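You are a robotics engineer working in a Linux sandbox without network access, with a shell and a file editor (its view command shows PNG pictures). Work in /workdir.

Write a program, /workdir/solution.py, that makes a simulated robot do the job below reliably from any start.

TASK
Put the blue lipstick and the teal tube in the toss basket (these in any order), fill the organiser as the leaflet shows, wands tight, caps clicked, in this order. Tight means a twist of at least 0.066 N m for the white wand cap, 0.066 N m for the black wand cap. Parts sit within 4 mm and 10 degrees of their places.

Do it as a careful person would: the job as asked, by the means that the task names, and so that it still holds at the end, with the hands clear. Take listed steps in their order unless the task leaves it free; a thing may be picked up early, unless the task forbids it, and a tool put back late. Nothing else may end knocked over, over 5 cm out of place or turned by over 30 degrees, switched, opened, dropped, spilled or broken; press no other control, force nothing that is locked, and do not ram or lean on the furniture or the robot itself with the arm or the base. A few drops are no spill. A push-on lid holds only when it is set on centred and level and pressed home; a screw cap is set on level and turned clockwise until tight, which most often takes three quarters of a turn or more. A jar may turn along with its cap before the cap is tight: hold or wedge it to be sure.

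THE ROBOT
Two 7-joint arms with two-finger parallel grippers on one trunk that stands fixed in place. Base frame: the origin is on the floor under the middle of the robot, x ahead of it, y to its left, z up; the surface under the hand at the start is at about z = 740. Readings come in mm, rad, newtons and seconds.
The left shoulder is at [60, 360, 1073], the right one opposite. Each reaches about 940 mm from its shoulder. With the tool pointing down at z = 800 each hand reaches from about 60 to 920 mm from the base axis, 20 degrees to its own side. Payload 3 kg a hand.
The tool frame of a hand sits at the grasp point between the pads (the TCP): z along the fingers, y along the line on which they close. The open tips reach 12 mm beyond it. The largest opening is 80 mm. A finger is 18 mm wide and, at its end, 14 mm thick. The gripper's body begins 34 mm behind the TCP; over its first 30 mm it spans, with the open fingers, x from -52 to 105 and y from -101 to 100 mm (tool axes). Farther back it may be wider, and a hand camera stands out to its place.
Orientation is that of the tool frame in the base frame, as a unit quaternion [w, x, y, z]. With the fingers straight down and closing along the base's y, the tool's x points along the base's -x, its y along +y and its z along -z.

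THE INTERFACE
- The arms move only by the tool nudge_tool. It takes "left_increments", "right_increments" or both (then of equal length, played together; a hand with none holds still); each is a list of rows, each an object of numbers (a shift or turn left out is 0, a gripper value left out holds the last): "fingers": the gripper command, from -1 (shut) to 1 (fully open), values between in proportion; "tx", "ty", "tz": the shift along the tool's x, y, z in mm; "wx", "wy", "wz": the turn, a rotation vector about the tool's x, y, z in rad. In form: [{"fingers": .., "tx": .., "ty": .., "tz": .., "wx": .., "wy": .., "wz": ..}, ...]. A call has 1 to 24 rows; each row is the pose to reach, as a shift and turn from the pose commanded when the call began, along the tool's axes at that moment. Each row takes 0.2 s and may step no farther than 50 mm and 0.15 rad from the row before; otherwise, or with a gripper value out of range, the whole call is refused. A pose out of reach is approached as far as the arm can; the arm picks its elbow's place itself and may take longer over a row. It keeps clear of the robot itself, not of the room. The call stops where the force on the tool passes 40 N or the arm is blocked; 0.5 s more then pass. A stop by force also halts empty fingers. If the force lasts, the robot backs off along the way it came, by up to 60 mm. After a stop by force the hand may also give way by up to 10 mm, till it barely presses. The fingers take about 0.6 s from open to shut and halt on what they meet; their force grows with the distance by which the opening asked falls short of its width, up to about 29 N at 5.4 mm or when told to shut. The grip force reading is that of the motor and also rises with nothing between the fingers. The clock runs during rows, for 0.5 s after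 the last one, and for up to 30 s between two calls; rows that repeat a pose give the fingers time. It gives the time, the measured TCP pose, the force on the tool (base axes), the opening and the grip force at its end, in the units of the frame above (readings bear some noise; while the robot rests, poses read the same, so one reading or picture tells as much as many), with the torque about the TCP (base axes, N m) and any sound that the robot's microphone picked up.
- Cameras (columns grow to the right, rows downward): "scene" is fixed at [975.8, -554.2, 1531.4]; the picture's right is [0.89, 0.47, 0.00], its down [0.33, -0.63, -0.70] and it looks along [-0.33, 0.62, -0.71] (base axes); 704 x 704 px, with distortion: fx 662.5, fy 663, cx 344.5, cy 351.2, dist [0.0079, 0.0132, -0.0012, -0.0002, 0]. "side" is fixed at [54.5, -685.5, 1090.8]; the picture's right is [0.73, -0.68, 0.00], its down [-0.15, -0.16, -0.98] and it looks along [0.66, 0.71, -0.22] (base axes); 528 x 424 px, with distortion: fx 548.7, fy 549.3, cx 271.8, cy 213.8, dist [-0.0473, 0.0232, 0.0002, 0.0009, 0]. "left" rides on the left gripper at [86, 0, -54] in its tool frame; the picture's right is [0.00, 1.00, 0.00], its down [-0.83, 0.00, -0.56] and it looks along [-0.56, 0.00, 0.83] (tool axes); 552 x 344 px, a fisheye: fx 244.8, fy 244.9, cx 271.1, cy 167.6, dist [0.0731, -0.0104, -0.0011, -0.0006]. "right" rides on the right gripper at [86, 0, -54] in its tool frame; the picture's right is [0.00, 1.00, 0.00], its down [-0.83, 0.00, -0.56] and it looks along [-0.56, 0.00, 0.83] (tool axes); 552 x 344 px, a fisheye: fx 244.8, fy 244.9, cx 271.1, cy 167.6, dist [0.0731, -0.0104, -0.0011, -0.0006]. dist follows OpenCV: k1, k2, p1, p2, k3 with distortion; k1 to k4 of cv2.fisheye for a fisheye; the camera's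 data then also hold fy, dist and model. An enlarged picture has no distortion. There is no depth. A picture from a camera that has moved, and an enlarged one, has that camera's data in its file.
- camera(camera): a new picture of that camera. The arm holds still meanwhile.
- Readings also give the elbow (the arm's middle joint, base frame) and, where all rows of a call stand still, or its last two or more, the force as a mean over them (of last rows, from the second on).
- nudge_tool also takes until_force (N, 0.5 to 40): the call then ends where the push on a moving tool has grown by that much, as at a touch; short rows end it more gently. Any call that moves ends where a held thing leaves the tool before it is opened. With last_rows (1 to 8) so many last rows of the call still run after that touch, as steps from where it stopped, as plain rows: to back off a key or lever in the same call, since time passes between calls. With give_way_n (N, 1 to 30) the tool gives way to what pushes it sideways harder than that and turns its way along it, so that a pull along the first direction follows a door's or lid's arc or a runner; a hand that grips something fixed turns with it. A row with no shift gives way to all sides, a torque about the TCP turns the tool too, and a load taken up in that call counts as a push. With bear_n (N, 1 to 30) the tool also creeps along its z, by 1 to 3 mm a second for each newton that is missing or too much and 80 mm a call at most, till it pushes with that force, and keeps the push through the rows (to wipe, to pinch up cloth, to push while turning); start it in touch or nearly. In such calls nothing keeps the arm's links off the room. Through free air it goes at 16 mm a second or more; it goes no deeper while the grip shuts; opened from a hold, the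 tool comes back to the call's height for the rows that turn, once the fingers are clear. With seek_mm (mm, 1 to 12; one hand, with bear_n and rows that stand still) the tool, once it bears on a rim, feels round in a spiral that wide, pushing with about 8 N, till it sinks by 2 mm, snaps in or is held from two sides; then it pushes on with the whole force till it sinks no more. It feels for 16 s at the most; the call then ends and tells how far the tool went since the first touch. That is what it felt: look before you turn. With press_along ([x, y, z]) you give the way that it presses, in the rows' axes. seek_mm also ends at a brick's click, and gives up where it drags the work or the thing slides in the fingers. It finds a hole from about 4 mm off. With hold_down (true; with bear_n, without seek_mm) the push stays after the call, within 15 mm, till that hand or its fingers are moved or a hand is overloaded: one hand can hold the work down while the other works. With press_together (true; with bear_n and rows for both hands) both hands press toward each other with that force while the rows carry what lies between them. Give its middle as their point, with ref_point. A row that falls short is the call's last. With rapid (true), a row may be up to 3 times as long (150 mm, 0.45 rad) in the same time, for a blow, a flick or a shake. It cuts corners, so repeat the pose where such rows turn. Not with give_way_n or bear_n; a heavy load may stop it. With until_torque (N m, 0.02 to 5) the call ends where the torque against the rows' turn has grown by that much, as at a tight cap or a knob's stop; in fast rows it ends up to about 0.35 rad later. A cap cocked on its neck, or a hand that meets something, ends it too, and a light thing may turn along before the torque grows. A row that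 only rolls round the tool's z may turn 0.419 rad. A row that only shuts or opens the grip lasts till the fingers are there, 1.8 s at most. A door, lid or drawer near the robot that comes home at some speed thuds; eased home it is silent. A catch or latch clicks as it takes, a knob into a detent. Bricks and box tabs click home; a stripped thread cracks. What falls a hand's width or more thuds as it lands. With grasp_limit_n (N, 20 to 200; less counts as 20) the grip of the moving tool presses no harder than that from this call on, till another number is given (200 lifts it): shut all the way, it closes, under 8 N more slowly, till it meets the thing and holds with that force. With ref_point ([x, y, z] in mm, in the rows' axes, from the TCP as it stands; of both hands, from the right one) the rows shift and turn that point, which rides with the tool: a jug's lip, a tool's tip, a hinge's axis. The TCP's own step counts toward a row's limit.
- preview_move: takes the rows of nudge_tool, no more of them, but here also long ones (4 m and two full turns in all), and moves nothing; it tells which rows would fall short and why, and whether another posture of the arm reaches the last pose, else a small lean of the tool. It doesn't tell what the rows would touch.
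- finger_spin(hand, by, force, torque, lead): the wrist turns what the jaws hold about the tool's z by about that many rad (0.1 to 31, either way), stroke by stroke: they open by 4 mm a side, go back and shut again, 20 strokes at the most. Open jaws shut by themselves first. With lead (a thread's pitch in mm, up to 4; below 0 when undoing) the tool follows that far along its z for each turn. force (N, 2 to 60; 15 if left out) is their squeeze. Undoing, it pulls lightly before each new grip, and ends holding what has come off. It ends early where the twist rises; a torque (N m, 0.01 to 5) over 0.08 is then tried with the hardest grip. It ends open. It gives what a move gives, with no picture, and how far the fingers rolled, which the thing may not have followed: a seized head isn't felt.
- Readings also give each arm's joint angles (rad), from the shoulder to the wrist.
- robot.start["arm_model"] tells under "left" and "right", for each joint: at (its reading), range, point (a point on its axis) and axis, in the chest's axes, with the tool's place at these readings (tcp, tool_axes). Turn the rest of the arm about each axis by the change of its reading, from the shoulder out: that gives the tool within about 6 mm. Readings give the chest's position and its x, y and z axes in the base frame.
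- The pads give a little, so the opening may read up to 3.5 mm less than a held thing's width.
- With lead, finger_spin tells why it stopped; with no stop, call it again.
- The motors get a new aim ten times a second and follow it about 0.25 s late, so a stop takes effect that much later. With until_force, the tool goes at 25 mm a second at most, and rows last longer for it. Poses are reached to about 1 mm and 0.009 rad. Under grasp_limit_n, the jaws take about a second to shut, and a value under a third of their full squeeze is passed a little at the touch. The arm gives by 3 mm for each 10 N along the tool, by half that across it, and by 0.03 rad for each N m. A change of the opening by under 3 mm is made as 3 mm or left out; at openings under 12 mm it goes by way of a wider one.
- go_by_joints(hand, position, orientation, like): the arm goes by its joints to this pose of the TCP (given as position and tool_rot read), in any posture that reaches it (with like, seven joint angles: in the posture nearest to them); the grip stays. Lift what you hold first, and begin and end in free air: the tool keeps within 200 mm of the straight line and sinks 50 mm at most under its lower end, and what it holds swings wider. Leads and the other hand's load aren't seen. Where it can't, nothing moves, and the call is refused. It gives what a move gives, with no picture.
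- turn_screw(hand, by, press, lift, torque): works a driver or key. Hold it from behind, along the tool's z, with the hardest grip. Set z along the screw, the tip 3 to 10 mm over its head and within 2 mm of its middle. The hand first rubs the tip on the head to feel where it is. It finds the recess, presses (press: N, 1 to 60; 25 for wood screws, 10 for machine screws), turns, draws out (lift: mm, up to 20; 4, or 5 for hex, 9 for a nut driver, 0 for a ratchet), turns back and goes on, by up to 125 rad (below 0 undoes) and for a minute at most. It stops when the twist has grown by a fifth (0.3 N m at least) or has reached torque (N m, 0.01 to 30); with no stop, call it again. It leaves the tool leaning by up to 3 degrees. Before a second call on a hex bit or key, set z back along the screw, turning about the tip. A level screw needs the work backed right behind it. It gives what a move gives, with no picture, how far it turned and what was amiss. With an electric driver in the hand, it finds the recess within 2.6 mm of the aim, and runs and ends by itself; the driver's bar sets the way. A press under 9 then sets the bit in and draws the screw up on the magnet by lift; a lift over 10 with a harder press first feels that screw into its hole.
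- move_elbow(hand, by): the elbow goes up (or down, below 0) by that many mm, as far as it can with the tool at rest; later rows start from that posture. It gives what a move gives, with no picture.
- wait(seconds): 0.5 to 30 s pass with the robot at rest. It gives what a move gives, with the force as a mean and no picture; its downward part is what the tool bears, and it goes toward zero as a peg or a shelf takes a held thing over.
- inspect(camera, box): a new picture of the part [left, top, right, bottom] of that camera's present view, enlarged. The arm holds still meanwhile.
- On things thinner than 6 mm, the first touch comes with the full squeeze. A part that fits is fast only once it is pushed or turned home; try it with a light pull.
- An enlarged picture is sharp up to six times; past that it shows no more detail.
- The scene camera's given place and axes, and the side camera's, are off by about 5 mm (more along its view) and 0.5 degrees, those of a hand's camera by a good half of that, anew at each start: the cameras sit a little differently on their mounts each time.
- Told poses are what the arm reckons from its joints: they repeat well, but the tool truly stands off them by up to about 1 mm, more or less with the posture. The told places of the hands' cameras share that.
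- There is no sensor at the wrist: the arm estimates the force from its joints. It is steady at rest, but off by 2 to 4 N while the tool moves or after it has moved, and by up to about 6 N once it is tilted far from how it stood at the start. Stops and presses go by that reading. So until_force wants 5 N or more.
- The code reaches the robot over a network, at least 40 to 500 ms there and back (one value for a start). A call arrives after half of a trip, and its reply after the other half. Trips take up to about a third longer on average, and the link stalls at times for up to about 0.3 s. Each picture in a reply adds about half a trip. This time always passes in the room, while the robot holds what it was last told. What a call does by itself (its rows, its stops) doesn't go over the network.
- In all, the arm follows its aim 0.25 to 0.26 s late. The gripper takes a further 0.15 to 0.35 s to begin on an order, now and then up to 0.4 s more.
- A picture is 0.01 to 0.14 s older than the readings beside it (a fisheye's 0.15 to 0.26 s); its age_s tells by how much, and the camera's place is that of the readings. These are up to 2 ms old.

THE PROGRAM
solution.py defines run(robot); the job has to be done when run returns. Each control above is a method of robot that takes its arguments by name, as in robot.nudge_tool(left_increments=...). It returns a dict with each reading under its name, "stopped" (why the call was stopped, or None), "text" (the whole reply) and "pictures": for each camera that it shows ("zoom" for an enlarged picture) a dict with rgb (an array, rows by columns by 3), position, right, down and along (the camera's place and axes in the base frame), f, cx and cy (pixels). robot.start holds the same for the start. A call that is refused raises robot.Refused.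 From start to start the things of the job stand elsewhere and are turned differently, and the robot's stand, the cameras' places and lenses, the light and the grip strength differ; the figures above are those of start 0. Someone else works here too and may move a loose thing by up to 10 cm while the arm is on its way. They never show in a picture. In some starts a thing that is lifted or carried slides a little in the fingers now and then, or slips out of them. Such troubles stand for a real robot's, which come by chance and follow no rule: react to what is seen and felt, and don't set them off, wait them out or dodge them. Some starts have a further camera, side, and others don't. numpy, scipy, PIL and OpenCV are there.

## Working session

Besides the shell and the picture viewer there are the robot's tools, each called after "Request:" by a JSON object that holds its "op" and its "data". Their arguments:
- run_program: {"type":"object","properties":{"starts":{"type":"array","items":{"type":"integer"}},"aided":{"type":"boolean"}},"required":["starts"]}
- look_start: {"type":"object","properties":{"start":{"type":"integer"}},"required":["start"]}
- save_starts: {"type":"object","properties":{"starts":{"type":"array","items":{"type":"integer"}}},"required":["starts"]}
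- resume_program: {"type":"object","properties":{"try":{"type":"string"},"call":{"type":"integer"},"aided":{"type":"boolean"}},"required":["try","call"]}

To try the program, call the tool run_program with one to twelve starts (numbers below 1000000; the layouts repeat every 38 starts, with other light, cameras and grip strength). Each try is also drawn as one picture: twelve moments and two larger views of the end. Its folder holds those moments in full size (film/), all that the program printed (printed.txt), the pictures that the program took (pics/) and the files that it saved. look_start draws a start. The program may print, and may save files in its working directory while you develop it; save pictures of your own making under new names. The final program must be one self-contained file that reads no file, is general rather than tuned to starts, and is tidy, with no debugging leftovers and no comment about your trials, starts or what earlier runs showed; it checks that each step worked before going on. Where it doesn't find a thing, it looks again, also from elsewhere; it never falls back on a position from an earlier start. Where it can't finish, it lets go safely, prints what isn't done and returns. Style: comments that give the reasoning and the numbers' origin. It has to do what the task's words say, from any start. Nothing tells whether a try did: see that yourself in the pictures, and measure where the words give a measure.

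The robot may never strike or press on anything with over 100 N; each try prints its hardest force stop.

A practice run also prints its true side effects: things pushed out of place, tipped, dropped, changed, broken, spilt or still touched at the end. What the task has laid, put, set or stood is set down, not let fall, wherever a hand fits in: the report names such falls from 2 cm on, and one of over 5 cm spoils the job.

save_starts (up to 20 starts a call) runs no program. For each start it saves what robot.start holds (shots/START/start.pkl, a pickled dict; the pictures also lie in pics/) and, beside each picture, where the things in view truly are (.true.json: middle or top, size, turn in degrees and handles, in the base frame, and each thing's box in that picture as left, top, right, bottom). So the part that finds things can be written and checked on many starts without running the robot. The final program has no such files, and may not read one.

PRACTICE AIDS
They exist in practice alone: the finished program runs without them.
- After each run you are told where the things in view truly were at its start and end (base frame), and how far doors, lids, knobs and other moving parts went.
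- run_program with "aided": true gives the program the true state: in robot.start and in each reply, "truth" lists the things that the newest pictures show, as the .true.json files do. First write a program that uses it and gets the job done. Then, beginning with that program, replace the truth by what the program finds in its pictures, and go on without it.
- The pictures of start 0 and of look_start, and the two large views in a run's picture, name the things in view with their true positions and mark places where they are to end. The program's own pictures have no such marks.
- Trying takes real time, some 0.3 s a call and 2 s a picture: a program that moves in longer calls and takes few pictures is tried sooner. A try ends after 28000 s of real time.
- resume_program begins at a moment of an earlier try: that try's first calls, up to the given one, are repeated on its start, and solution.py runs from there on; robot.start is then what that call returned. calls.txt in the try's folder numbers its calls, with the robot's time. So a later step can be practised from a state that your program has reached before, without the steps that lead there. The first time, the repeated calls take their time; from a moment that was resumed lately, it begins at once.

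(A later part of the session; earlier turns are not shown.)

```bash
cd /workdir && cat src/a*.py
```

```text
"""Sort the lip cosmetics: toss two, and fill the organiser as its leaflet shows.

The hand cameras do all the seeing. A survey finds the things by their colours, and the gold
frames of the organiser calibrate the cameras' mounts. Before every grip and every insertion
the edges of a solid model are fitted to a close picture. A planner picks the hand, its yaw and
its tilt by reach and clearance. Things are lowered by touch, and each step is checked.

Lengths are mm and angles degrees unless said otherwise; positions are in the base frame.
"""
import contextlib
import copy
import functools
import itertools
import math
from collections import namedtuple

import cv2
import numpy as np
from scipy.optimize import least_squares
from scipy.spatial import cKDTree
from scipy.spatial.transform import Rotation

TABLE = 740.0
X, Y, Z = np.eye(3)
HANDS = ('left', 'right')


class Trouble(Exception):
    """A step did not work; the text says what was seen or felt."""


class Blocked(Trouble):
    """An arm did not get to a pose."""


class Hidden(Trouble):
    """A picture shows too little of a thing to tell whether it is there."""


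def turn(axis, degrees):
    return Rotation.from_rotvec(np.asarray(axis) * math.radians(degrees)).as_matrix()


def unit(v):
    return v / (np.linalg.norm(v, axis=-1, keepdims=True) + 1e-9)


def wrap(angle, period=360):
    return (angle + period / 2) % period - period / 2


def bearing(v):
    return math.degrees(math.atan2(v[1], v[0]))


def table_grid(xs, ys, height=0.0):
    x, y = np.meshgrid(xs, ys, indexing='ij')
    return np.stack([x, y, np.full(x.shape, TABLE + height)], -1)


# ----------------------------------------------------------------------------- the things
# A thing is a stack of parts along its own z. A part runs from height z0 to z1; its section
# is a rounded rectangle with the half sizes `foot` at z0 and `head` at z1. `rims` names the
# rims that make a sharp edge in a picture: 'f' the foot, 'b' and 'n' the back and the near half
# of the head. All sizes were measured in close pictures.
Part = namedtuple('Part', 'z0 z1 foot head corner rims')
BEVEL = 0.3  # upper rims are rounded, which draws their outline in by this much
# `bands` are (height, radius, colour) on its side, `grips` the heights at which the TCP may
# take it, `width` what the pads meet there, `period` the turn after which it looks the same.
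Kind = namedtuple('Kind', 'parts bands grips width period')


def rod(z0, z1, radius, rims):
    return Part(z0, z1, (radius, radius), (radius, radius), radius, rims)


def bar(z0, z1, half, corner, rims):
    return Part(z0, z1, (half, half), (half, half), corner, rims)


def open_lipstick(case, sleeve, top=68):
    """Taken by its sleeve, so that the pads never touch the soft bullet."""
    parts = [rod(0.6, 32, 9.9, 'fb'), rod(32, 54, 7.6, 'b'), rod(54, top, 6.1, 'f')]
    bands = [(8, 10, case), (24, 10, case), (44, 8, sleeve), (57, 4, 'bullet')]
    return Kind(parts, bands, (53, 58), 15.2, 0)


def lipstick_cap(colour):
    return Kind([rod(0, 44, 9.9, 'fb')], [(h, 10, colour) for h in (7, 22, 38)], (39, 43, 48), 20, 0)


def open_bottle(colour):
    """The glass is hard to see, so the model is the cream, the shoulder, the neck and its mouth."""
    parts = [bar(6, 58, 8.3, 2.7, 'fb'), bar(57.2, 58, 9.7, 2.5, 'bn'), rod(57, 66, 3.8, 'fbn'), rod(65.9, 66, 2.8, 'bn')]
    return Kind(parts, [(h, 8, colour) for h in (12, 25, 38, 52)], (53, 57, 62), 19, 90)


def sealed_bottle(colour, cap):
    parts = [bar(6, 56.5, 8.2, 2.5, 'f'), bar(56.5, 98, 9.5, 3, 'fbn')]
    bands = [(12, 8, colour), (26, 8, colour), (42, 8, colour), (72, 9, cap), (90, 9, cap)]
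    return Kind(parts, bands, (90, 94), 19, 90)


def wand(colour):
    parts = [rod(0, 12, 1.8, 'f'), rod(12, 46, 1.25, ''), bar(46, 50, 9.5, 3, 'f'), bar(50, 86, 9.5, 3, 'fbn')]
    return Kind(parts, [(62, 9, colour), (72, 9, colour), (82, 9, colour)], (80, 83), 19, 90)


KINDS = {
    'blue lipstick': open_lipstick('blue', 'gold', top=60),
    'teal tube': Kind([rod(0, 18, 9.5, 'f'), Part(18, 82, (9, 9), (0.7, 13.3), 9, 'fb')],
                      [(24, 8, 'teal'), (45, 5, 'teal'), (68, 2, 'teal')], (58,), 19, 180),
    'pink lip cream': open_bottle('pink'),
    'purple lip cream': open_bottle('purple'),
    'orange lip cream': sealed_bottle('orange', 'gold'),
    'brown lip cream': sealed_bottle('brown', 'silver'),
    'white wand cap': wand('white'),
    'black wand cap': wand('black'),
    'gold lipstick': open_lipstick('gold', 'silver'),
    'black lipstick': open_lipstick('black', 'gold'),
    'red lipstick': open_lipstick('red', 'gold'),
    'green lipstick': Kind([rod(0, 76, 9.9, 'fb')], [(h, 10, 'green') for h in (8, 20, 52, 68)], (70, 74), 20, 0),
    'gold cap': lipstick_cap('gold'),
    'black cap': lipstick_cap('black'),
    'red cap': lipstick_cap('red'),
    'organiser': Kind([Part(0, 30, (90, 50), (90, 50), 2, '')], [], (), 0, 360),
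    'basket': Kind([Part(0, 54, (56, 33), (66, 42.5), 13, 'fbn')], [], (), 0, 180),
    'stand': Kind([Part(0, 58, (39, 18), (39, 18), 1, 'fbn')], [], (), 0, 360),
}

# The leaflet, read from the organiser's front (the side marked KEEP, its -y): the cell of each
# thing in the organiser's frame, and what goes on what.
CELLS = {'pink lip cream': (-60, 26), 'orange lip cream': (-20, 26),
         'purple lip cream': (20, 26), 'brown lip cream': (60, 26),
         'gold lipstick': (-60, -20), 'black lipstick': (-20, -20),
         'red lipstick': (20, -20), 'green lipstick': (60, -20)}
WANDS = {'white wand cap': 'pink lip cream', 'black wand cap': 'purple lip cream'}
CAPS = {'gold cap': 'gold lipstick', 'black cap': 'black lipstick', 'red cap': 'red lipstick'}
TOSS = ('blue lipstick', 'teal tube')
LOOSE = (*TOSS, *CELLS, *CAPS)
ORDER = (*TOSS, *list(CELLS)[:4], *WANDS, *list(CELLS)[4:], *CAPS)
BASES = {**dict.fromkeys(TOSS, 'basket'), **dict.fromkeys(CELLS, 'organiser'), **WANDS, **CAPS}
CELL_FLOOR = 10.0    # above the organiser's underside
GIRTH = 9.7          # the height of a lying thing's axis: all are 19 to 20 across
FRAME_HALF = 13.6    # from a cell's middle to the middle of the 2 mm gold line round it
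WAND_HOLES = {'white wand cap': (-22.5, 0, 12), 'black wand cap': (22.5, 0, 12)}  # tips in the stand


def section(half, corner, count):
    """Evenly spaced points round a rounded rectangle."""
    corner = min(corner, *half)
    angles = (np.arange(65) + 0.5) * math.pi / 32
    ring = np.stack([np.cos(angles), np.sin(angles)], 1)
    ring = np.sign(ring) * (np.array(half) - corner) + corner * ring
    run = np.r_[0, np.cumsum(np.linalg.norm(np.diff(ring, axis=0), axis=1))]
    at = np.arange(count) * run[-1] / count
    return np.stack([np.interp(at, run, ring[:, 0]), np.interp(at, run, ring[:, 1])], 1)


class Body:
    """A thing at a place: `foot` is the middle of its underside, `axes` holds its x, y, z."""

    def __init__(self, name, foot, axes=np.eye(3)):
        self.name, self.kind = name, KINDS[name]
        self.foot, self.axes = np.array(foot, float), np.array(axes, float)
        self.height = self.kind.parts[-1].z1
        self.lying = bool(self.axes[2, 2] < 0.5)
        self.yaw = bearing(self.axes[:, 2 if self.lying else 0])  # of a lying thing: from its foot to its head
        self.middle = self.point(self.height / 2 * Z)

    def point(self, local):
        return self.foot + np.asarray(local, float) @ self.axes.T

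    def local(self, points):
        return (np.asarray(points, float) - self.foot) @ self.axes

    def moved(self, shift=np.zeros(3), rotation=np.eye(3), pivot=None):
        pivot = self.foot if pivot is None else pivot
        return Body(self.name, pivot + rotation @ (self.foot - pivot) + shift, rotation @ self.axes)

    def distance(self, points):
        """From its surface, below zero inside."""
        p = self.local(points)
        nearest = np.inf
        for part in self.kind.parts:
            share = np.clip((p[..., 2:] - part.z0) / (part.z1 - part.z0), 0, 1)
            half = np.array(part.foot) * (1 - share) + np.array(part.head) * share
            corner = np.minimum(part.corner, half.min(-1))
            q = np.abs(p[..., :2]) - half + corner[..., None]
            side = np.linalg.norm(np.maximum(q, 0), axis=-1) + np.minimum(q.max(-1), 0) - corner
            end = np.maximum(part.z0 - p[..., 2], p[..., 2] - part.z1)
            outside = np.hypot(np.maximum(side, 0), np.maximum(end, 0))
            nearest = np.minimum(nearest, outside + np.minimum(np.maximum(side, end), 0))
        return nearest

    def hides(self, points, eye):
        """Which of the points it hides from the eye: each ray is walked where it passes near."""
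        size = math.hypot(self.height / 2, max(math.hypot(*p.head) for p in self.kind.parts))
        rays = unit(eye - points)
        along = ((self.middle - points) * rays).sum(1)
        near = np.linalg.norm(points + along[:, None] * rays - self.middle, axis=1) < size
        steps = np.maximum(along[near, None] + np.linspace(-size, size, 60), 1.0)
        hidden = np.zeros(len(points), bool)
        hidden[near] = (self.distance(points[near, None] + steps[..., None] * rays[near, None]) < -0.45).any(1)
        return hidden

    def edges(self, eye):
        """Points on its rims and on its outline as seen from the eye, and their tangents."""
        points, tangents = [], []
        if self.name == 'organiser':
            for cell, side, along in itertools.product(CELLS.values(), (X, Y, -X, -Y), range(-9, 10, 3)):
                tangents.append(np.cross(Z, side))
                points.append(np.r_[cell, self.height] + FRAME_HALF * side + along * tangents[-1])
            return self.point(points), np.array(tangents) @ self.axes.T
        view = self.local(eye)[:2]
        for part in self.kind.parts:
            ends = []
            for z, half, bevel, back, near in ((part.z0, part.foot, 0, 'f', 'f'), (part.z1, part.head, BEVEL, 'b', 'n')):
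                ring = np.c_[section(half, part.corner, 192), np.full(192, z)]
                sight = ring[:, :2] - view
                aside = np.arctan2(sight[:, 0] * view[1] - sight[:, 1] * view[0], -sight @ view)
                ends.append(ring[[aside.argmin(), aside.argmax()]])
                along = unit(np.roll(ring, -1, 0) - np.roll(ring, 1, 0))
                outward = np.cross(along, Z)
                sharp = np.where((outward[:, :2] * sight).sum(1) < 0, near in part.rims, back in part.rims)
                sharp &= np.arange(192) % (4 if max(half) > 5 else 8) == 0
                points += list((ring - bevel * (Z + outward))[sharp])
                tangents += list(along[sharp])
            for low, high in zip(*ends):
                for share in np.linspace(0, 1, int((part.z1 - part.z0) / 2.5) + 3)[1:-1]:
                    points.append(low + share * (high - low))
                    tangents.append(unit(high - low))
        points, tangents = self.point(points), np.array(tangents) @ self.axes.T
        seen = ~self.hides(points, eye)
        return points[seen], tangents[seen]

    def skin(self):
        """Points on its surface, some 5 mm apart, for clearance checks. Bottles get their glass."""
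        points = [(x, y, 30) for x in range(-80, 81, 10) for y in range(-40, 41, 10)] * (self.name == 'organiser')
        for part in self.kind.parts:
            for share in np.linspace(0, 1, int((part.z1 - part.z0) / 8) + 2):
                half = np.array(part.foot) * (1 - share) + np.array(part.head) * share
                half = np.maximum(half, 9.5) if 'cream' in self.name and half[0] > 5 else half
                ring = section(half, part.corner, max(12, int(half.sum() * 0.8)))
                points += [(*p, part.z0 + share * (part.z1 - part.z0)) for p in ring]
        return self.point(points)


def resting(name, foot, yaw, lying=False):
    return Body(name, foot, turn(Z, yaw) @ turn(Y, 90 * lying))


@functools.lru_cache(64)
def hand_boxes(gap):
    """The hand as boxes (low corner, high corner) in tool axes: the sizes given for it, made
    finer from pictures of one hand taken by the other. The first six are the fingers."""
    finger = [((-9, 0, -5), (9, 14, 12)), ((-10, 0, -14), (10, 20, -5)), ((-11, 0, -34), (11, 27, -14))]
    boxes = [np.array(box) + Y * gap / 2 for box in finger]
    boxes += [np.sort(box * (1, -1, 1), axis=0) for box in boxes]
    boxes += [((-21, -101, -50), (21, 101, -34)), ((-26, -101, -75), (26, 101, -50)),
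              ((-33, -101, -105), (33, 101, -75)),                                   # body
              ((-52, -25, -80), (-20, 25, -41)),                                     # box on its back
              ((76, -17, -85), (106, 17, -47)), ((20, -13, -102), (90, 13, -66)),    # camera, stalk
              ((-62, -62, -280), (62, 62, -100))]                                    # wrist
    return np.array(boxes, float)
```

```bash
cd /workdir && cat src/b*.py
```

```text
# ----------------------------------------------------------------------------- pictures
# Colours as (lightness, red - green, blue - green), in natural logs of the ratio to the white
# table, which cancels the light and the camera's cast. The values are medians of the things.
COLOURS = {'red': (-1.0, 0.72, 0.06), 'pink': (-0.5, 0.46, 0.18), 'purple': (-0.7, 0.23, 0.33),
           'blue': (-1.0, -0.13, 0.48), 'teal': (-0.6, -0.47, 0.08), 'green': (-1.2, -0.21, -0.19),
           'gold': (-0.3, 0.10, -0.46), 'wood': (-0.62, 0.18, -0.31), 'orange': (-0.65, 0.45, -0.23),
           'brown': (-0.8, 0.21, -0.08), 'marble': (-0.15, 0.19, -0.03), 'bullet': (-0.9, 0.68, 0.06),
           'black': (-1.45, 0, 0), 'grey': (-0.8, 0, 0.02), 'silver': (-0.3, 0.03, -0.03),
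           'white': (-0.3, 0.02, -0.03), 'table': (0, 0, 0)}
PALE = ('white', 'silver')  # these can't be told from the table


class View:
    """A picture of a hand camera. `tool` is the hand's (position, axes, gap) at that moment,
    `white` the table's colour in this camera, `mount` the correction of the camera's place."""

    def __init__(self, picture, tool, white, mount):
        self.picture, self.tool, self.white = picture, tool, white
        self.rgb = picture['rgb'].astype(np.float32) / white.astype(np.float32)
        self.remount(mount)
        self.usable = self._usable()
        logs = np.log(cv2.GaussianBlur(self.rgb, (0, 0), 0.7) * 150 + 10)
        self.red, self.blue = logs[..., 0] - logs[..., 1], logs[..., 2] - logs[..., 1]
        # Exposure and shadows change, so lightness is counted from the table in this picture.
        light = logs.mean(2)
        neutral = (np.hypot(self.red, self.blue) < 0.1) & (self.usable > 0)
        self.light = light - (np.percentile(light[neutral], 65) if neutral.mean() > 0.15 else math.log(140))
        self.maps = {}

    def remount(self, mount):
        """`mount`: a shift (mm) and a turn (mrad) of the camera, in its own axes."""
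        told = np.array([self.picture[key] for key in ('right', 'down', 'along')])
        self.eye = self.picture['position'] + mount[:3] @ told
        self.axes = Rotation.from_rotvec(mount[3:] / 1000).as_matrix() @ told

    def project(self, points):
        p, c = self.picture, (np.asarray(points, float) - self.eye) @ self.axes.T
        if p.get('model') == 'fisheye':
            radius = np.hypot(c[..., 0], c[..., 1]) + 1e-9
            angle = np.minimum(np.arctan2(radius, c[..., 2]), 1.5)
            scale = angle * np.polyval([*p['dist'][::-1], 1], angle * angle) / radius
        else:
            scale = 1 / np.maximum(c[..., 2], 1e-3)
        return c[..., :2] * scale[..., None] * (p['f'], p.get('fy', p['f'])) + (p['cx'], p['cy'])

    def _usable(self):
        """1 where the picture shows the room: not the hand itself, nor the lens's dark rim."""
        rows, columns = self.rgb.shape[:2]
        mask = np.ones((rows, columns), np.uint8)
        position, axes, gap = self.tool
        lattice = np.array(list(itertools.product((0, 0.5, 1), repeat=3)))
        for low, high in hand_boxes(gap)[:7]:
            pixels = self.project(position + (low - 0.7 + lattice * (high - low + 1.4)) @ axes.T)
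            cv2.fillConvexPoly(mask, cv2.convexHull(np.clip(pixels, -9999, 9999).astype(np.int32)), 0)
        if self.picture.get('model') == 'fisheye':
            v, u = np.ogrid[:rows, :columns]
            mask[np.hypot(u - self.picture['cx'], v - self.picture['cy']) > 1.08 * self.picture['f']] = 0
        return mask.astype(np.float32)

    @staticmethod
    def read(image, pixels):
        """The image at these pixels, zero outside it."""
        flat = np.asarray(pixels, np.float32).reshape(-1, 2)
        padded = np.resize(flat, (-(-len(flat) // 512), 512, 2))  # remap wants a small rectangle
        values = cv2.remap(image, padded, None, cv2.INTER_LINEAR).reshape(-1, *image.shape[2:])
        return values[:len(flat)].reshape(pixels.shape[:-1] + image.shape[2:])

    def sample(self, image, points):
        return self.read(image, self.project(points))

    def shows(self, points):
        return self.sample(self.usable, points) > 0.99

    def colour(self, name):
        """How well each pixel matches a colour, 0 to 1. Shade, gloss and blur change lightness
        and saturation much more than hue, so the tolerance is narrow only across the hue."""
        if name not in self.maps:
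            light, red, blue = COLOURS[name]
            strength, dl = math.hypot(red, blue), self.light - light
            if strength > 0.1:
                along = np.maximum((self.red * red + self.blue * blue) / strength, 0.01)
                across = (self.red * blue - self.blue * red) / strength
                spread = 0.02 + along * (0.3 if name == 'bullet' else 0.09)
                miss = (np.log(along / strength) / 0.42) ** 2 + (across / spread) ** 2 + (dl / 0.35) ** 2
            else:
                dl = {'black': np.maximum(dl, 0), 'table': np.minimum(dl, 0)}.get(name, dl)
                spread = 0.05 if name in ('table', 'grey') else 0.1
                miss = ((self.red - red) ** 2 + (self.blue - blue) ** 2) / spread ** 2 + (dl / 0.33) ** 2
            self.maps[name] = np.exp(-miss / 2).astype(np.float32)
        return self.maps[name]

    def gold(self):
        """Yellowness, in which the organiser's frames stand out from both marble and holes."""
        if 'yellowness' not in self.maps:
            self.maps['yellowness'] = np.maximum(-self.blue, 0)
        return self.maps['yellowness']

    def profiles(self, points, tangents, reach, gold):
        """Edge strength (0 to 1) along the normal of each model edge, out to `reach` mm.
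        Returns it with the pixels, the normals and the scale in pixels a mm."""
        pixels = self.project(points)
        along = unit(self.project(points + 0.1 * tangents) - pixels)
        normals = along[:, ::-1] * (1, -1)
        scale = self.picture['f'] / np.median(np.linalg.norm(points - self.eye, axis=1))
        half, span = int(reach * scale) + 2, max(2, round(2 * scale)) if gold else 1
        line = pixels[:, None] + np.arange(-half - span, half + span + 1)[:, None] * normals[:, None]
        if 'smooth' not in self.maps:
            self.maps['smooth'] = cv2.GaussianBlur(self.rgb, (0, 0), 0.8)
        image = self.gold() if gold else self.maps['smooth']
        values = sum(self.read(image, line + aside * along[:, None]) for aside in (-1.5, 0, 1.5)) / 3
        before, after = values[:, :-2 * span], values[:, 2 * span:]
        if gold:  # the middle of a line 2 mm wide
            values = cv2.GaussianBlur(values, (0, 1), 0.6 * scale)
            strength = np.maximum(values[:, span:-span] - (before + after) / 2, 0) / 0.08
        else:  # a step, with a change of colour counting double since shadows have none
            grey = (after - before).mean(2)
            tint = ((after - before - grey[..., None]) ** 2).sum(2)
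            strength = np.sqrt(grey ** 2 + 2 * tint) / (cv2.blur((before + after).mean(2) / 2, (9, 1)) + 0.3) / 0.06
        return strength / (1 + strength) * (self.read(self.usable, line[:, span:-span]) > 0.99), pixels, normals, scale


# ----------------------------------------------------------------------------- fitting edges
Fit = namedtuple('Fit', 'body quality matches')
# How a fit may move a body. It searches the plane of the first two columns of `frame` and turns
# about the third; `slack` is the expected error of its 3 shifts (mm) and 3 turns (degrees).
Freedom = namedtuple('Freedom', 'frame pivot slack')


def visible_edges(view, body, others):
    points, tangents = body.edges(view.eye)
    keep = view.shows(points)
    for other in others:
        if other.name != body.name and np.linalg.norm(other.foot - body.foot) < 200:
            keep &= ~other.hides(points, view.eye)
    return points[keep], tangents[keep]


def edge_rates(view, points, pixels, normals, freedom):
    """How many pixels each edge moves along its normal for a mm, or a degree, of each freedom."""
    moves = [np.broadcast_to(axis, points.shape) for axis in freedom.frame.T]
    moves += [np.cross(axis, points - freedom.pivot) * math.pi / 180 for axis in freedom.frame.T]
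    return np.stack([((view.project(points + 0.1 * m) - pixels) * normals).sum(1) * 10 for m in moves], 1)


def search_edges(views, body, others, freedom, reach):
    """The shift within `reach` that lays the most model edges on edges of the pictures."""
    steps = np.linspace(-reach, reach, 2 * int(min(reach / 0.4, 20)) + 1)
    shifts = np.array(list(itertools.product(steps, steps)))
    total, count = np.zeros(len(shifts)), 0
    for view in views:
        points, tangents = visible_edges(view, body, others)
        if len(points) < 8:
            continue
        strength, pixels, normals, scale = view.profiles(points, tangents, 1.5 * reach + 1, body.name == 'organiser')
        strength = cv2.dilate(strength, np.ones((1, 2 * int(scale * (steps[1] - steps[0]) * 0.6) + 1)))
        strength -= strength.mean(1, keepdims=True)  # an edge in a busy place proves little
        offsets = edge_rates(view, points, pixels, normals, freedom)[:, :2] @ shifts.T
        index = np.clip(np.rint(offsets).astype(int) + strength.shape[1] // 2, 0, strength.shape[1] - 1)
        total += np.take_along_axis(strength, index, 1).sum(0)
        count += len(points)
    return total.max() / (count + 10), body.moved(freedom.frame[:, :2] @ shifts[total.argmax()])


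def refine_edges(views, body, others, freedom, windows=(1.2, 0.8, 0.5, 0.4)):
    """Robust least squares on the nearest edges, in ever narrower windows (mm)."""
    done, fit = np.zeros(6), Fit(body, 0.0, [])
    for window in windows:
        rates, misses, weights, matches = [], [], [], []
        for view in views:
            points, tangents = visible_edges(view, body, others)
            if len(points) < 8:
                continue
            strength, pixels, normals, scale = view.profiles(points, tangents, 2 * window, body.name == 'organiser')
            offsets = np.arange(1, strength.shape[1] - 1) - strength.shape[1] // 2
            before, at, after = strength[:, :-2], strength[:, 1:-1], strength[:, 2:]
            peaks = at * (at >= before) * (at > after) * np.exp(-(offsets / max(window * scale, 1.2)) ** 2 / 2)
            pick = np.arange(len(peaks)), peaks.argmax(1)
            bend = np.minimum(before[pick] - 2 * at[pick] + after[pick], -1e-6)
            found = offsets[pick[1]] + np.clip((before[pick] - after[pick]) / bend / 2, -0.5, 0.5)
            rates.append(edge_rates(view, points, pixels, normals, freedom) / scale)
            misses.append(found / scale)
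            weights.append(np.clip(peaks[pick] * 2.5 - 0.5, 0, 1))
            matches.append((view, body.local(points), pixels + found[:, None] * normals, normals / scale, weights[-1]))
        if not rates:
            break
        rates, misses, weights = map(np.concatenate, (rates, misses, weights))
        prior, step = np.diag(1 / np.square(freedom.slack)), np.zeros(6)
        for _ in range(4):
            w = weights / (1 + ((misses - rates @ step) / (window / 2)) ** 2) / 0.4 ** 2
            step = np.linalg.solve(rates.T @ (w[:, None] * rates) + prior, rates.T @ (w * misses) - prior @ done)
        done += step
        rotation = Rotation.from_rotvec(freedom.frame @ np.radians(step[3:])).as_matrix()
        body = body.moved(freedom.frame @ step[:3], rotation, freedom.pivot)
        fit = Fit(body, weights.sum() / (len(weights) + 10), matches)
    return fit


def fit_edges(views, body, others, freedom, reach, turns=(0,)):
    """Search, then refine. `quality` is the share of the model's edges that were found."""
    starts = [body.moved(rotation=turn(freedom.frame[:, 2], t), pivot=freedom.pivot) for t in turns]
    found = sorted((search_edges(views, start, others, freedom, reach) for start in starts), key=lambda f: -f[0])
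    return max((refine_edges(views, start, others, freedom) for _, start in found[:2]), key=lambda f: f.quality)


def fit_held(view, load, others, pivot):
    """The grip tells a held thing's place better than a picture does along the camera's sight.
    What it can't tell is how far the thing has slid along itself since, nor its lean of a degree
    or so towards one finger, so these are searched for; what is known already gets a head start."""
    freedom = Freedom(load.axes[:, [0, 2, 1]], pivot, (0.15, 0.5, 0.3, 0.3, 0.3, 0.3))

    def best(known, guesses):
        fits = [refine_edges([view], body, others, freedom, (0.8, 0.5)) for body in (known, *guesses)]
        return max(fits, key=lambda fit: fit.quality + 0.07 * (fit is fits[0]))

    slid = best(load, [load.moved(-slide * load.axes[:, 2]) for slide in range(-8, 17) if abs(slide) > 1]).body
    return best(slid, [slid.moved(rotation=turn(slid.axes[:, 0], lean), pivot=pivot) for lean in (-1, 1)])


def fit_resting(views, body, others, reach, spin=4, head_start=0):
    """For a thing that stands or lies at a known height, and may have turned by `spin`. Gloss
    makes false edges, so the place where it is known to be can be given a head start."""
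    spin = min(spin, 16 if body.lying else body.kind.period / 2)
    turns = np.linspace(-spin, spin, 2 * math.ceil(spin / (4 if spin < 20 else 9)) + 1)
    freedom = Freedom(np.eye(3), body.middle, (20, 20, 0.001, 0.001, 0.001, 20 if spin else 0.001))
    found = fit_edges(views, body, others, freedom, reach, turns)
    stayed = refine_edges(views, body, others, freedom) if head_start else found
    return stayed if stayed.quality + head_start > found.quality else found
```

```bash
cd /workdir && cat src/c*.py
```

```text
# ----------------------------------------------------------------------------- finding by colour
AREA = (330, 1030, -520, 700)  # the table as far as the hands reach: x from, to, y from, to
# The leaflet is an A3 sheet leaning back at 60 degrees. Its reddish drawings of the organiser
# cover these rectangles: across from, to (rightward from its middle), up from, to.
DRAWINGS = ((-192, -110, 36, 68), (-90, 43, 30, 84), (58, 196, 34, 108), (-194, -105, 178, 212),
            (-88, -6, 176, 208), (14, 96, 176, 208), (114, 196, 176, 208))
LEAFLET_UP = np.array([0.5, 0, 0.866])


def likeness(views, name, feet, axis=Z):
    """For each of the feet, how much the pictures look as if that thing were there with its z
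    along `axis`, 0 to 1: its colour bands must be where they belong, and stop at its outline."""
    kind = KINDS[name]
    first, last = kind.bands[0], kind.bands[-1]
    total, weight = np.zeros(len(feet)), np.zeros(len(feet))
    for view in views:
        sight = view.eye - (feet + 30 * axis)
        facing = unit(sight - np.outer(sight @ axis, axis))
        aside = np.cross(axis, facing)
        match, shown = 0, np.ones(len(feet), bool)
        for height, radius, colour in kind.bands:
            pixels = view.project(feet + height * axis + radius * facing)
            match += np.log(0.04 + view.read(view.colour(colour), pixels))
            shown &= view.read(view.usable, pixels) > 0.99
        match = np.exp(match / len(kind.bands)) - 0.04
        beyond = [(first[2], (first[0] + 10) * axis + side * 15 * aside) for side in (-1, 1)]
        beyond += [(first[2], -8 * axis + 13 * facing), (last[2], (kind.parts[-1].z1 + 8) * axis - 13 * facing)]
        for colour, offset in beyond:
            if colour not in PALE:
                match *= 1 - 0.6 * view.sample(view.colour(colour), feet + offset)
        # A view counts for more when it is near and shows the thing from the side.
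        worth = shown * (unit(sight) * facing).sum(1) * (300 / np.linalg.norm(sight, axis=1)) ** 2
        total += worth * match
        weight += worth
    return total / (weight + 0.2)


def looks_like(views, body):
    return likeness(views, body.name, body.foot[None], body.axes[:, 2])[0]


def blend(views, image_of, points):
    """The mean over the views that show each point, the near ones counting for more."""
    total = weight = 0
    for view in views:
        pixels = view.project(points)
        worth = view.read(view.usable, pixels) * (300 / np.linalg.norm(points - view.eye, axis=-1)) ** 3
        total, weight = total + worth * view.read(image_of(view), pixels), weight + worth
    return total / (weight + 0.03)


def nearest(views, point, count=4):
    """The views that show the point from closest."""
    return sorted(views, key=lambda view: (not view.shows(point), np.linalg.norm(view.eye - point)))[:count]


def top_pattern(name, u, v):
    """Where a big thing's top has its colour, and the regions where it must not."""
    half = KINDS[name].parts[0].head
    out = np.maximum(abs(u) - half[0], abs(v) - half[1])
    around = (out > 5) & (out < 14)
    if name == 'organiser':
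        cell = np.min([np.maximum(abs(u - x), abs(v - y)) for x, y in CELLS.values()], 0)
        return (out < -1) & (cell > 15), [cell < 11, around]
    return (out < -1) & (out > -12), [around]


def find_big(views, name, colour, count):
    """The `count` best places for the organiser, the basket or the stand, as (score, body),
    by matching its top in the plane at its height."""
    grid = table_grid(np.arange(AREA[0] - 100, AREA[1] + 100, 3.0), np.arange(AREA[2] - 100, AREA[3] + 100, 3.0),
                      KINDS[name].parts[0].z1)
    image = blend(views, lambda view: view.colour(colour), grid).astype(np.float32)
    offsets = table_grid(*[np.arange(-120, 121, 3.0)] * 2) * (1, 1, 0)
    yaws, scores = np.arange(0, 180, 5), []
    for yaw in yaws:
        inside, outsides = top_pattern(name, *(offsets @ turn(Z, yaw)).transpose(2, 0, 1)[:2])
        pattern = inside / inside.sum() - sum(o / o.sum() for o in outsides) / len(outsides)
        scores.append(cv2.filter2D(image, -1, pattern.astype(np.float32), borderType=cv2.BORDER_CONSTANT))
    best, found = np.max(scores, 0), []
    for _ in range(count):
        at = np.unravel_index(best.argmax(), best.shape)
        yaw = yaws[np.argmax([score[at] for score in scores])]
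        found.append((best[at], Body(name, (*grid[at][:2], TABLE), turn(Z, yaw))))
        best[np.linalg.norm(grid - grid[at], axis=-1) < 50] = -1
    return found


def fit_big(views, name, colour, known, contents):
    """The organiser or the basket: the best by its edges of the likely places and the known one.
    The organiser's ends look alike, so it is taken to have turned by less than a quarter."""
    guesses = [body for _, body in find_big(views, name, colour, 3)]
    if known:
        guesses = [known] + [resting(name, body.foot, known.yaw + wrap(body.yaw - known.yaw, 180)) for body in guesses]
    fits = [fit_resting(nearest(views, body.foot), body, contents, 9) for body in guesses]
    return max(fits, key=lambda fit: fit.quality)


def facing_front(views, organiser):
    """The cells look the same from both sides; the gold word KEEP marks the front."""
    flipped = organiser.moved(rotation=turn(Z, 180), pivot=organiser.point((0, 3, 0)))
    word = np.array([(x, y, 30) for x in range(-18, 19) for y in range(-46, -37)], float)
    return max((organiser, flipped), key=lambda body: blend(views, View.gold, body.point(word)).mean())


def find_leaflet(views):
    """The leaflet as (middle of its foot, axes), by sweeping its plane through the pictures."""
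    across, up = np.arange(-AREA[3], -AREA[2], 6.0), np.arange(8, 225, 8.0)
    u, v = np.meshgrid(np.arange(-222, 223, 6.0), up, indexing='ij')
    pattern = sum((u > a) & (u < b) & (v > c) & (v < d) for a, b, c, d in DRAWINGS).astype(np.float32)
    reddish = {view: np.clip(view.red / 0.12, 0, 1) for view in views}

    def match(x, yaw):
        axes = turn(Z, yaw)
        points = (x, 0, TABLE) - across[:, None, None] * axes[:, 1] + up[:, None] * (axes @ LEAFLET_UP)
        image = blend(views, reddish.get, points).astype(np.float32)
        scores = cv2.matchTemplate(image, pattern, cv2.TM_CCOEFF_NORMED)[:, 0]
        return scores.max(), x, yaw, (x, 0, TABLE) - (across[scores.argmax()] + 222) * axes[:, 1]

    _, x, _, _ = max(match(x, 0) for x in range(700, 1080, 10))
    _, _, yaw, foot = max(match(x + dx, yaw) for dx in range(-15, 16, 3) for yaw in range(-4, 5))
    return foot, turn(Z, yaw)


def leaflet_points(foot, axes):
    """Its face and the sides of its easel, set proud by the sweep's error of 4 mm and 2 degrees."""
    face = [u * Y + v * LEAFLET_UP for u in range(-216, 217, 12) for v in range(0, 301, 12)]
    sides = [(0.5 * v, u, h) for u in (-216, 216) for v in range(0, 301, 30) for h in np.arange(0, 0.866 * v, 20)]
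    points = np.array(face + sides)
    return foot + (points - (4 + 0.03 * abs(points[:, 1:2])) * X) @ axes.T


def under_leaflet(leaflet, points, margin):
    local = (points - leaflet[0]) @ leaflet[1]
    return (local[..., 0] > -margin) & (abs(local[..., 1]) < 216 + margin)


def bare_share(views, points):
    """In what share of the views one sees bare table top through each point."""
    def bare(view):
        if 'bare' not in view.maps:
            view.maps['bare'] = cv2.erode((view.colour('table') > 0.25).astype(np.float32), np.ones((3, 3)))
        return view.maps['bare']
    return blend(views, bare, points)


def covered(views, grid, leaflet):
    """Where on the grid something hides the table: beyond its front edge, and not the leaflet."""
    bare = bare_share(views, grid + 8 * Z) > 0.55
    return ~bare & (np.cumsum(bare, 0) > 3) & ~under_leaflet(leaflet, grid, 5), bare


def find_clutter(views, known, leaflet):
    """What else stands about, as points on its hull, and the spots where the table is clear.
    Where the table is hidden something stands, no higher than where the pictures see past it."""
    grid = table_grid(np.arange(AREA[0], AREA[1] + 30, 10.0), np.arange(AREA[2], AREA[3] + 100, 10.0))
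    taken, bare = covered(views, grid, leaflet)
    taken &= ~under_leaflet(leaflet, grid, 25)
    for body in known:
        taken &= body.distance(grid + 15 * Z) > 25
    taken = cv2.morphologyEx(taken.astype(np.uint8), cv2.MORPH_OPEN, np.ones((2, 2))) > 0
    levels = np.arange(15, 280, 15.0)
    solid = np.zeros(taken.shape + levels.shape, bool)
    solid[taken] = np.cumsum(bare_share(views, grid[taken][:, None] + levels[:, None] * Z) > 0.4, 1) == 0
    core = np.all([np.roll(solid, s, axis) for axis, s in ((0, 1), (0, -1), (1, 1), (1, -1), (2, -1))], 0)
    clear = cv2.erode((bare & ~under_leaflet(leaflet, grid, 0)).astype(np.uint8), np.ones((9, 9)), borderValue=0) > 0
    return (grid[:, :, None] + levels[:, None] * Z)[solid & ~core], grid[clear]


def open_places(views, known, leaflet):
    """Where on the table a small thing could be: not bare, and not taken by a known thing."""
    feet = table_grid(np.arange(*AREA[:2], 3.0), np.arange(*AREA[2:], 3.0))
    feet = feet[covered(views, feet, leaflet)[0]]
    for body in known:
        feet = feet[body.distance(feet + 12 * Z) > 8]
    return feet


def find_standing(views, names, feet):
    """Gives each name its best place, as {name: (score, body)}. The surest goes first, and no
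    two share a place."""
    scores, found = {name: likeness(views, name, feet) for name in names}, {}
    while scores and len(feet):
        name = max(scores, key=lambda n: scores[n].max())
        score = scores.pop(name)
        apart = np.linalg.norm(feet - feet[score.argmax()], axis=1)
        peak = np.maximum(score - 0.7 * score.max(), 0) * (apart < 12) + 1e-9 * (apart == 0)
        found[name] = score.max(), Body(name, peak @ feet / peak.sum())
        for other in scores.values():
            other *= apart > 18
    return found


def find_lying(views, name, places):
    """The likeliest ways, as (score, body), in which the thing lies across one of the places."""
    found, middle = [], np.mean([band[0] for band in KINDS[name].bands])
    for yaw in range(0, 360, 10):
        axis = turn(Z, yaw) @ X
        feet = places + GIRTH * Z - middle * axis
        score = likeness(views, name, feet, axis)
        found.append((score.max(), resting(name, feet[score.argmax()], yaw, lying=True)))
    return sorted(found, key=lambda f: -f[0])


def area_in_basket(view, name, basket):
    """How many square mm of the basket's floor show the thing's colour."""
    floor = basket.point([(x, y, 12) for x in range(-56, 57, 2) for y in range(-33, 34, 2)])
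    return 4 * (view.sample(view.colour(KINDS[name].bands[0][2]) * view.usable, floor) > 0.3).sum()


def fit_stand(views, stand, others, reach):
    """Fits the stand by its own edges; the quality also counts the two wands in their holes."""
    wands = [wand_in(stand, name) for name in WANDS]
    fit = fit_resting(views, stand, others + wands, reach)
    caps = [fit_resting(views, wand_in(fit.body, name), [fit.body] + wands, 3) for name in WANDS]
    return fit._replace(quality=math.prod(f.quality for f in caps + [fit]) ** (1 / 3))


def find_stand(views, near, known):
    """The fit of the wand stand. A black cap over wood marks one end, and the wood tells
    which way it runs from there. Other things have these colours too, so places close to the
    point `near` are tried first, and the edges decide."""
    def wood(points):
        return blend(views, lambda view: view.colour('wood'), points)

    feet = table_grid(np.arange(*AREA[:2], 3.0), np.arange(*AREA[2:], 3.0)).reshape(-1, 3)
    score = likeness(views, 'black wand cap', feet + 12 * Z) * wood(feet + 25 * Z)
    score /= 1 + (np.linalg.norm(feet - near, axis=1) / 300) ** 2
    inside = [(x, y, z) for x in (-33, -11, 11, 33) for y in (-12, 12) for z in (15, 45)]
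    found = [fit_stand(nearest(views, known.foot), known, [], 4)] if known else []
    for _ in range(3):
        end = feet[score.argmax()]
        score *= np.linalg.norm(feet - end, axis=1) > 50
        stands = [Body('stand', end + (x, y, 0) - turn(Z, yaw) @ (22.5 * X), turn(Z, yaw))
                  for yaw in range(0, 360, 6) for x in (-6, 0, 6) for y in (-6, 0, 6)]
        stand = stands[wood(np.array([s.point(inside) for s in stands])).mean(1).argmax()]
        found.append(fit_stand(nearest(views, end), stand, [], 9))
    return max(found, key=lambda f: f.quality)


def wand_in(stand, name):
    return Body(name, stand.point(WAND_HOLES[name]), stand.axes)


def calibrate(views, organiser):
    """The mount of one camera from its pictures of the organiser, taken at different yaws: only
    the true mount lets all of them agree on where the organiser is. Returns (mount, organiser)."""
    matches = []
    for view in views:
        loose = Freedom(np.eye(3), organiser.point((0, 0, 30)), (20, 20, 10, 1, 1, 10))
        starts = [fit_edges([view], organiser.moved(lift * Z), [], loose, 16, (-4, 0, 4)) for lift in (-6, 0, 6)]
        fit = refine_edges([view], max(starts, key=lambda f: f.quality).body, [], loose)
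        if fit.quality < 0.3:
            raise Trouble('the organiser is not clear in a calibration picture')
        matches += fit.matches

    def placed(x):
        return organiser.moved((x[6], x[7], 0), turn(Z, x[8]))

    def misses(x):
        result = [x[:3] / 6, x[3:6] / 10]  # the mounts are off by some mm and some mrad
        for view, points, pixels, normals, weights in matches:
            view.remount(x[:6])
            result.append(((view.project(placed(x).point(points)) - pixels) * normals).sum(1) * weights / 0.3)
        return np.concatenate(result)

    solution = least_squares(misses, np.zeros(9), loss='soft_l1')
    if np.percentile(abs(solution.fun[6:]), 80) > 1.5:
        raise Trouble('the calibration pictures disagree about the organiser')
    return solution.x[:6], placed(solution.x)
```

```bash
cd /workdir && cat src/d*.py
```

```text
# ----------------------------------------------------------------------------- the arms
# The fingers point down. `yaw` turns the hand about the vertical (at 0 the camera is on the
# robot's side and the fingers close along y); it is not wrapped, as the wrist can't turn
# endlessly. `tilt` leans the fingers away from the camera's side, about the line they close on.
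class Pose(namedtuple('Pose', 'position yaw tilt')):
    def axes(self):
        return turn(Z, self.yaw) @ np.diag([-1.0, 1, -1]) @ turn(Y, -self.tilt)

    def shifted(self, shift):
        return Pose(self.position + shift, self.yaw, self.tilt)

    def at_height(self, z):
        return self.shifted((z - self.position[2]) * Z)

    def apart(self, other):
        """In mm, with a degree counted as one."""
        return np.linalg.norm(other.position - self.position) + math.hypot(other.yaw - self.yaw, other.tilt - self.tilt)

    def towards(self, other, step=45, angle=7.5):
        """Poses on the way to the other; the steps keep under a row's 50 mm and 0.15 rad."""
        count = max(1, math.ceil(max(np.linalg.norm(other.position - self.position) / step,
                                     math.hypot(other.yaw - self.yaw, other.tilt - self.tilt) / angle)))
        return [Pose(*(a + (b - a) * i / count for a, b in zip(self, other))) for i in range(1, count + 1)]


def holding(held, foot, yaw, lying=False):
    """The pose at this yaw that has the held thing (a body in tool axes) upright, or lying, at `foot`."""
    up = held.axes[:, 2]
    pose = Pose(foot, yaw, wrap(math.degrees(math.atan2(-up[0], -up[2])) - 90 * lying, 180))
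    return pose.shifted(-pose.axes @ held.foot)


def in_hand(name, grip, tilt, ahead=0.0):
    """A thing in tool axes, held at the height `grip` so that it is upright at that tilt. The pads
    reach past the TCP, so a tilted hand can also take a thing whose axis is a little `ahead`."""
    axes = Pose(None, 0, tilt).axes.T
    return Body(name, axes @ (ahead * X - grip * Z), axes)


class Arm:
    """One arm with its hand and its camera."""
    STRETCH = 716  # shoulder to wrist: 719 by the arm's model, less a margin from the straight elbow

    def __init__(self, robot, hand):
        self.robot, self.hand, self.side = robot, hand, 1 if hand == 'left' else -1
        start = robot.start
        self.shoulder = start['chest position'] + np.array(start['arm_model'][hand]['point'][0]) @ start['chest axes']
        self.home = Pose(np.array([330, 500 * self.side, 1030.0]), 0, 0)  # out of the other's way
        self.pose, self.clicked = Pose(None, 0.0, 0.0), False
        self.held = None  # the thing in the fingers, as a body in tool axes
        self.snags = []   # the poses at which it was blocked
        self.read(start)
        self.first_joints = self.joints
        self.mount, self.white = np.zeros(6), np.full(3, 150)
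        self.lens = self.view(start['pictures'][hand])

    def read(self, reply):
        w, *xyz = reply[f'{self.hand}_tool_rot']
        self.axes = Rotation.from_quat([*xyz, w]).as_matrix()
        self.gap = reply[f'{self.hand}_finger_gap']
        yaw = self.pose.yaw + wrap(bearing(self.axes[:, 1]) - 90 - self.pose.yaw)
        tilt = math.degrees(math.atan2(-self.axes[2, 0], -self.axes[2, 2]))
        self.pose = Pose(np.array(reply[f'{self.hand}_position'], float), yaw, tilt)
        self.joints = [float(angle) for angle in reply[f'{self.hand}_joint angles']]
        self.force = reply[f'{self.hand}_ft_force'][2]  # its vertical part
        self.clicked |= 'snap' in reply['text']
        if self.held and (self.gap < 2 or 'left the tool' in (reply['stopped'] or '')):
            name, self.held = self.held.name, None
            raise Trouble(f'the {name} slipped out of the fingers')
        return reply

    def winding(self):
        """Over many moves the elbow wanders sideways: the arm's lengthwise joints wind up (rad)."""
        return max(abs(self.joints[2]), abs(self.joints[4]))

    def unwind(self):
        """At home, where the hand is free to swing, it takes up a posture like its first."""
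        *xyz, w = Rotation.from_matrix(self.home.axes).as_quat().tolist()
        return self.read(self.robot.go_by_joints(hand=self.hand, position=self.home.position.tolist(),
                                                 orientation=[w, *xyz], like=self.first_joints))

    def stretch(self, pose):
        """The wrist is 207 behind the TCP and 88 off the tool's axis, towards the shoulder."""
        line = pose.position - self.shoulder
        along = line @ pose.axes[:, 2]
        return math.hypot(along - 207, math.sqrt(max(line @ line - along ** 2, 0)) - 88)

    def wrist(self, pose):
        """The wrist's place, as an upright pose whose x points to the shoulder."""
        line, axis = self.shoulder - pose.position, pose.axes[:, 2]
        return Pose(pose.position - 207 * axis + 88 * unit(line - (line @ axis) * axis), bearing(-line), 0)

    def twist(self, pose):
        """How far the last joint is from the middle of its range, which is 164 degrees either
        way. That middle lies 45 degrees inward of the way the arm points."""
        return pose.yaw - bearing(pose.position - self.shoulder) + 45 * self.side

    def leeway(self, pose):
        """How much farther it could go: outwards, and across towards the other hand at its home."""
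        return min(self.STRETCH - self.stretch(pose), 270 + self.side * pose.position[1])

    def reaches(self, pose):
        return abs(self.twist(pose)) < 158 and self.stretch(pose) > 260 and self.leeway(pose) > 0

    def send(self, shifts, turns, **options):
        """Shifts (base axes) and turns (tool axes) are counted from the measured pose, so each
        move also takes out what the one before it missed."""
        rows = [dict(zip(('tx', 'ty', 'tz', 'wx', 'wy', 'wz'), map(float, (*shift @ self.axes, *rotation))))
                for shift, rotation in zip(shifts, turns)]
        return self.read(self.robot.nudge_tool(**{f'{self.hand}_increments': rows}, **options))

    def relative(self, start, poses, **options):
        """Moves as from `start` through the poses. Counted from a pose that it was sent to, the
        arm doesn't press ever harder against a thing that keeps it from getting there."""
        return self.send([p.position - start.position for p in poses],
                         [Rotation.from_matrix(start.axes.T @ p.axes).as_rotvec() for p in poses], **options)

    def follow(self, poses, **options):
        """Goes through the poses, in calls of at most 24 rows and less than half a turn."""
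        while True:
            poses = self.pose.towards(poses[0]) + poses[1:]
            rows = list(itertools.takewhile(lambda p: abs(p.yaw - self.pose.yaw) < 165, poses[:24]))
            reply = self.send([p.position - self.pose.position for p in rows],
                              [Rotation.from_matrix(self.axes.T @ p.axes).as_rotvec() for p in rows], **options)
            if reply['stopped']:
                raise Blocked(f"a move was stopped: {reply['stopped']}")
            if self.pose.apart(rows[-1]) > 6:
                self.settle()
                if self.pose.apart(rows[-1]) > 6:
                    raise Blocked(f'the {self.hand} arm fell short of a pose')
            poses = poses[len(rows):]
            if not poses:
                return

    def go(self, pose, step=45, angle=7.5, **options):
        self.follow(self.pose.towards(pose, step, angle), **options)

    def slide(self, shift, step, **options):
        """A straight move that leaves the orientation alone."""
        count = min(24, int(np.linalg.norm(shift) / step) + 1)
        return self.send([shift * (i + 1) / count for i in range(count)], np.zeros((count, 3)), **options)

    def rise_to(self, z):
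        if self.slide(max(z - self.pose.position[2], 1) * Z, 10)['stopped']:
            raise Trouble(f'the {self.hand} hand is held back')

    def set_gap(self, gap, **options):
        rows = [{'fingers': min(gap, 80) / 40 - 1}, {}, {}]
        return self.read(self.robot.nudge_tool(**{f'{self.hand}_increments': rows}, **options))

    def settle(self):
        """A picture is older than the pose told with it, so the arm must have come to rest."""
        for _ in range(8):
            before = self.pose.position
            reply = self.read(self.robot.wait(seconds=0.5))
            if np.linalg.norm(self.pose.position - before) < 0.25:
                break
        return reply

    def view(self, picture):
        return View(picture, (self.pose.position, self.axes, self.gap), self.white, self.mount)

    def look(self):
        self.settle()
        return self.view(self.robot.camera(camera=self.hand)['pictures'][self.hand])

    def zoom(self, points, margin=12):
        """An enlarged picture of the points; a box under a sixth of the picture adds no detail."""
        self.settle()
        self.lens.remount(self.mount)
        pixels = self.lens.project(self.lens.tool[0] + (points - self.pose.position) @ self.axes @ self.lens.tool[1].T)
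        size = np.array(self.lens.rgb.shape[1::-1])
        pixels = np.clip(pixels, 0, size)
        half = int(np.clip(np.ptp(pixels, axis=0).max() / 2 + margin, size[0] / 12, size[1] / 2 - 1))
        u, v = np.clip((pixels.min(0) + pixels.max(0)) / 2, half, size - half).astype(int).tolist()
        box = [u - half, v - half, u + half, v + half]
        return self.view(self.robot.inspect(camera=self.hand, box=box)['pictures']['zoom'])

    def load(self):
        """The held thing in the base frame."""
        return Body(self.held.name, self.pose.position + self.axes @ self.held.foot, self.axes @ self.held.axes)

    def grasp(self, body):
        """Notes a thing that the jaws have shut on, and tells whether they are on its flats. They
        centre it, and in that case have turned it square. The pads give by up to 2.5 mm."""
        up, foot = body.axes[:, 2] @ self.axes, (body.foot - self.pose.position) @ self.axes
        grip, square = -foot @ up, abs(self.gap - body.kind.width) < 2.5
        axes = Pose(None, 0, math.degrees(math.atan2(-up[0], -up[2]))).axes.T if square else self.axes.T @ body.axes
        self.held = Body(body.name, (foot + grip * up) * (1, 0, 1) - grip * axes[:, 2], axes)
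        return square

    def hold(self, body):
        self.held = Body(body.name, (body.foot - self.pose.position) @ self.axes, self.axes.T @ body.axes)
```

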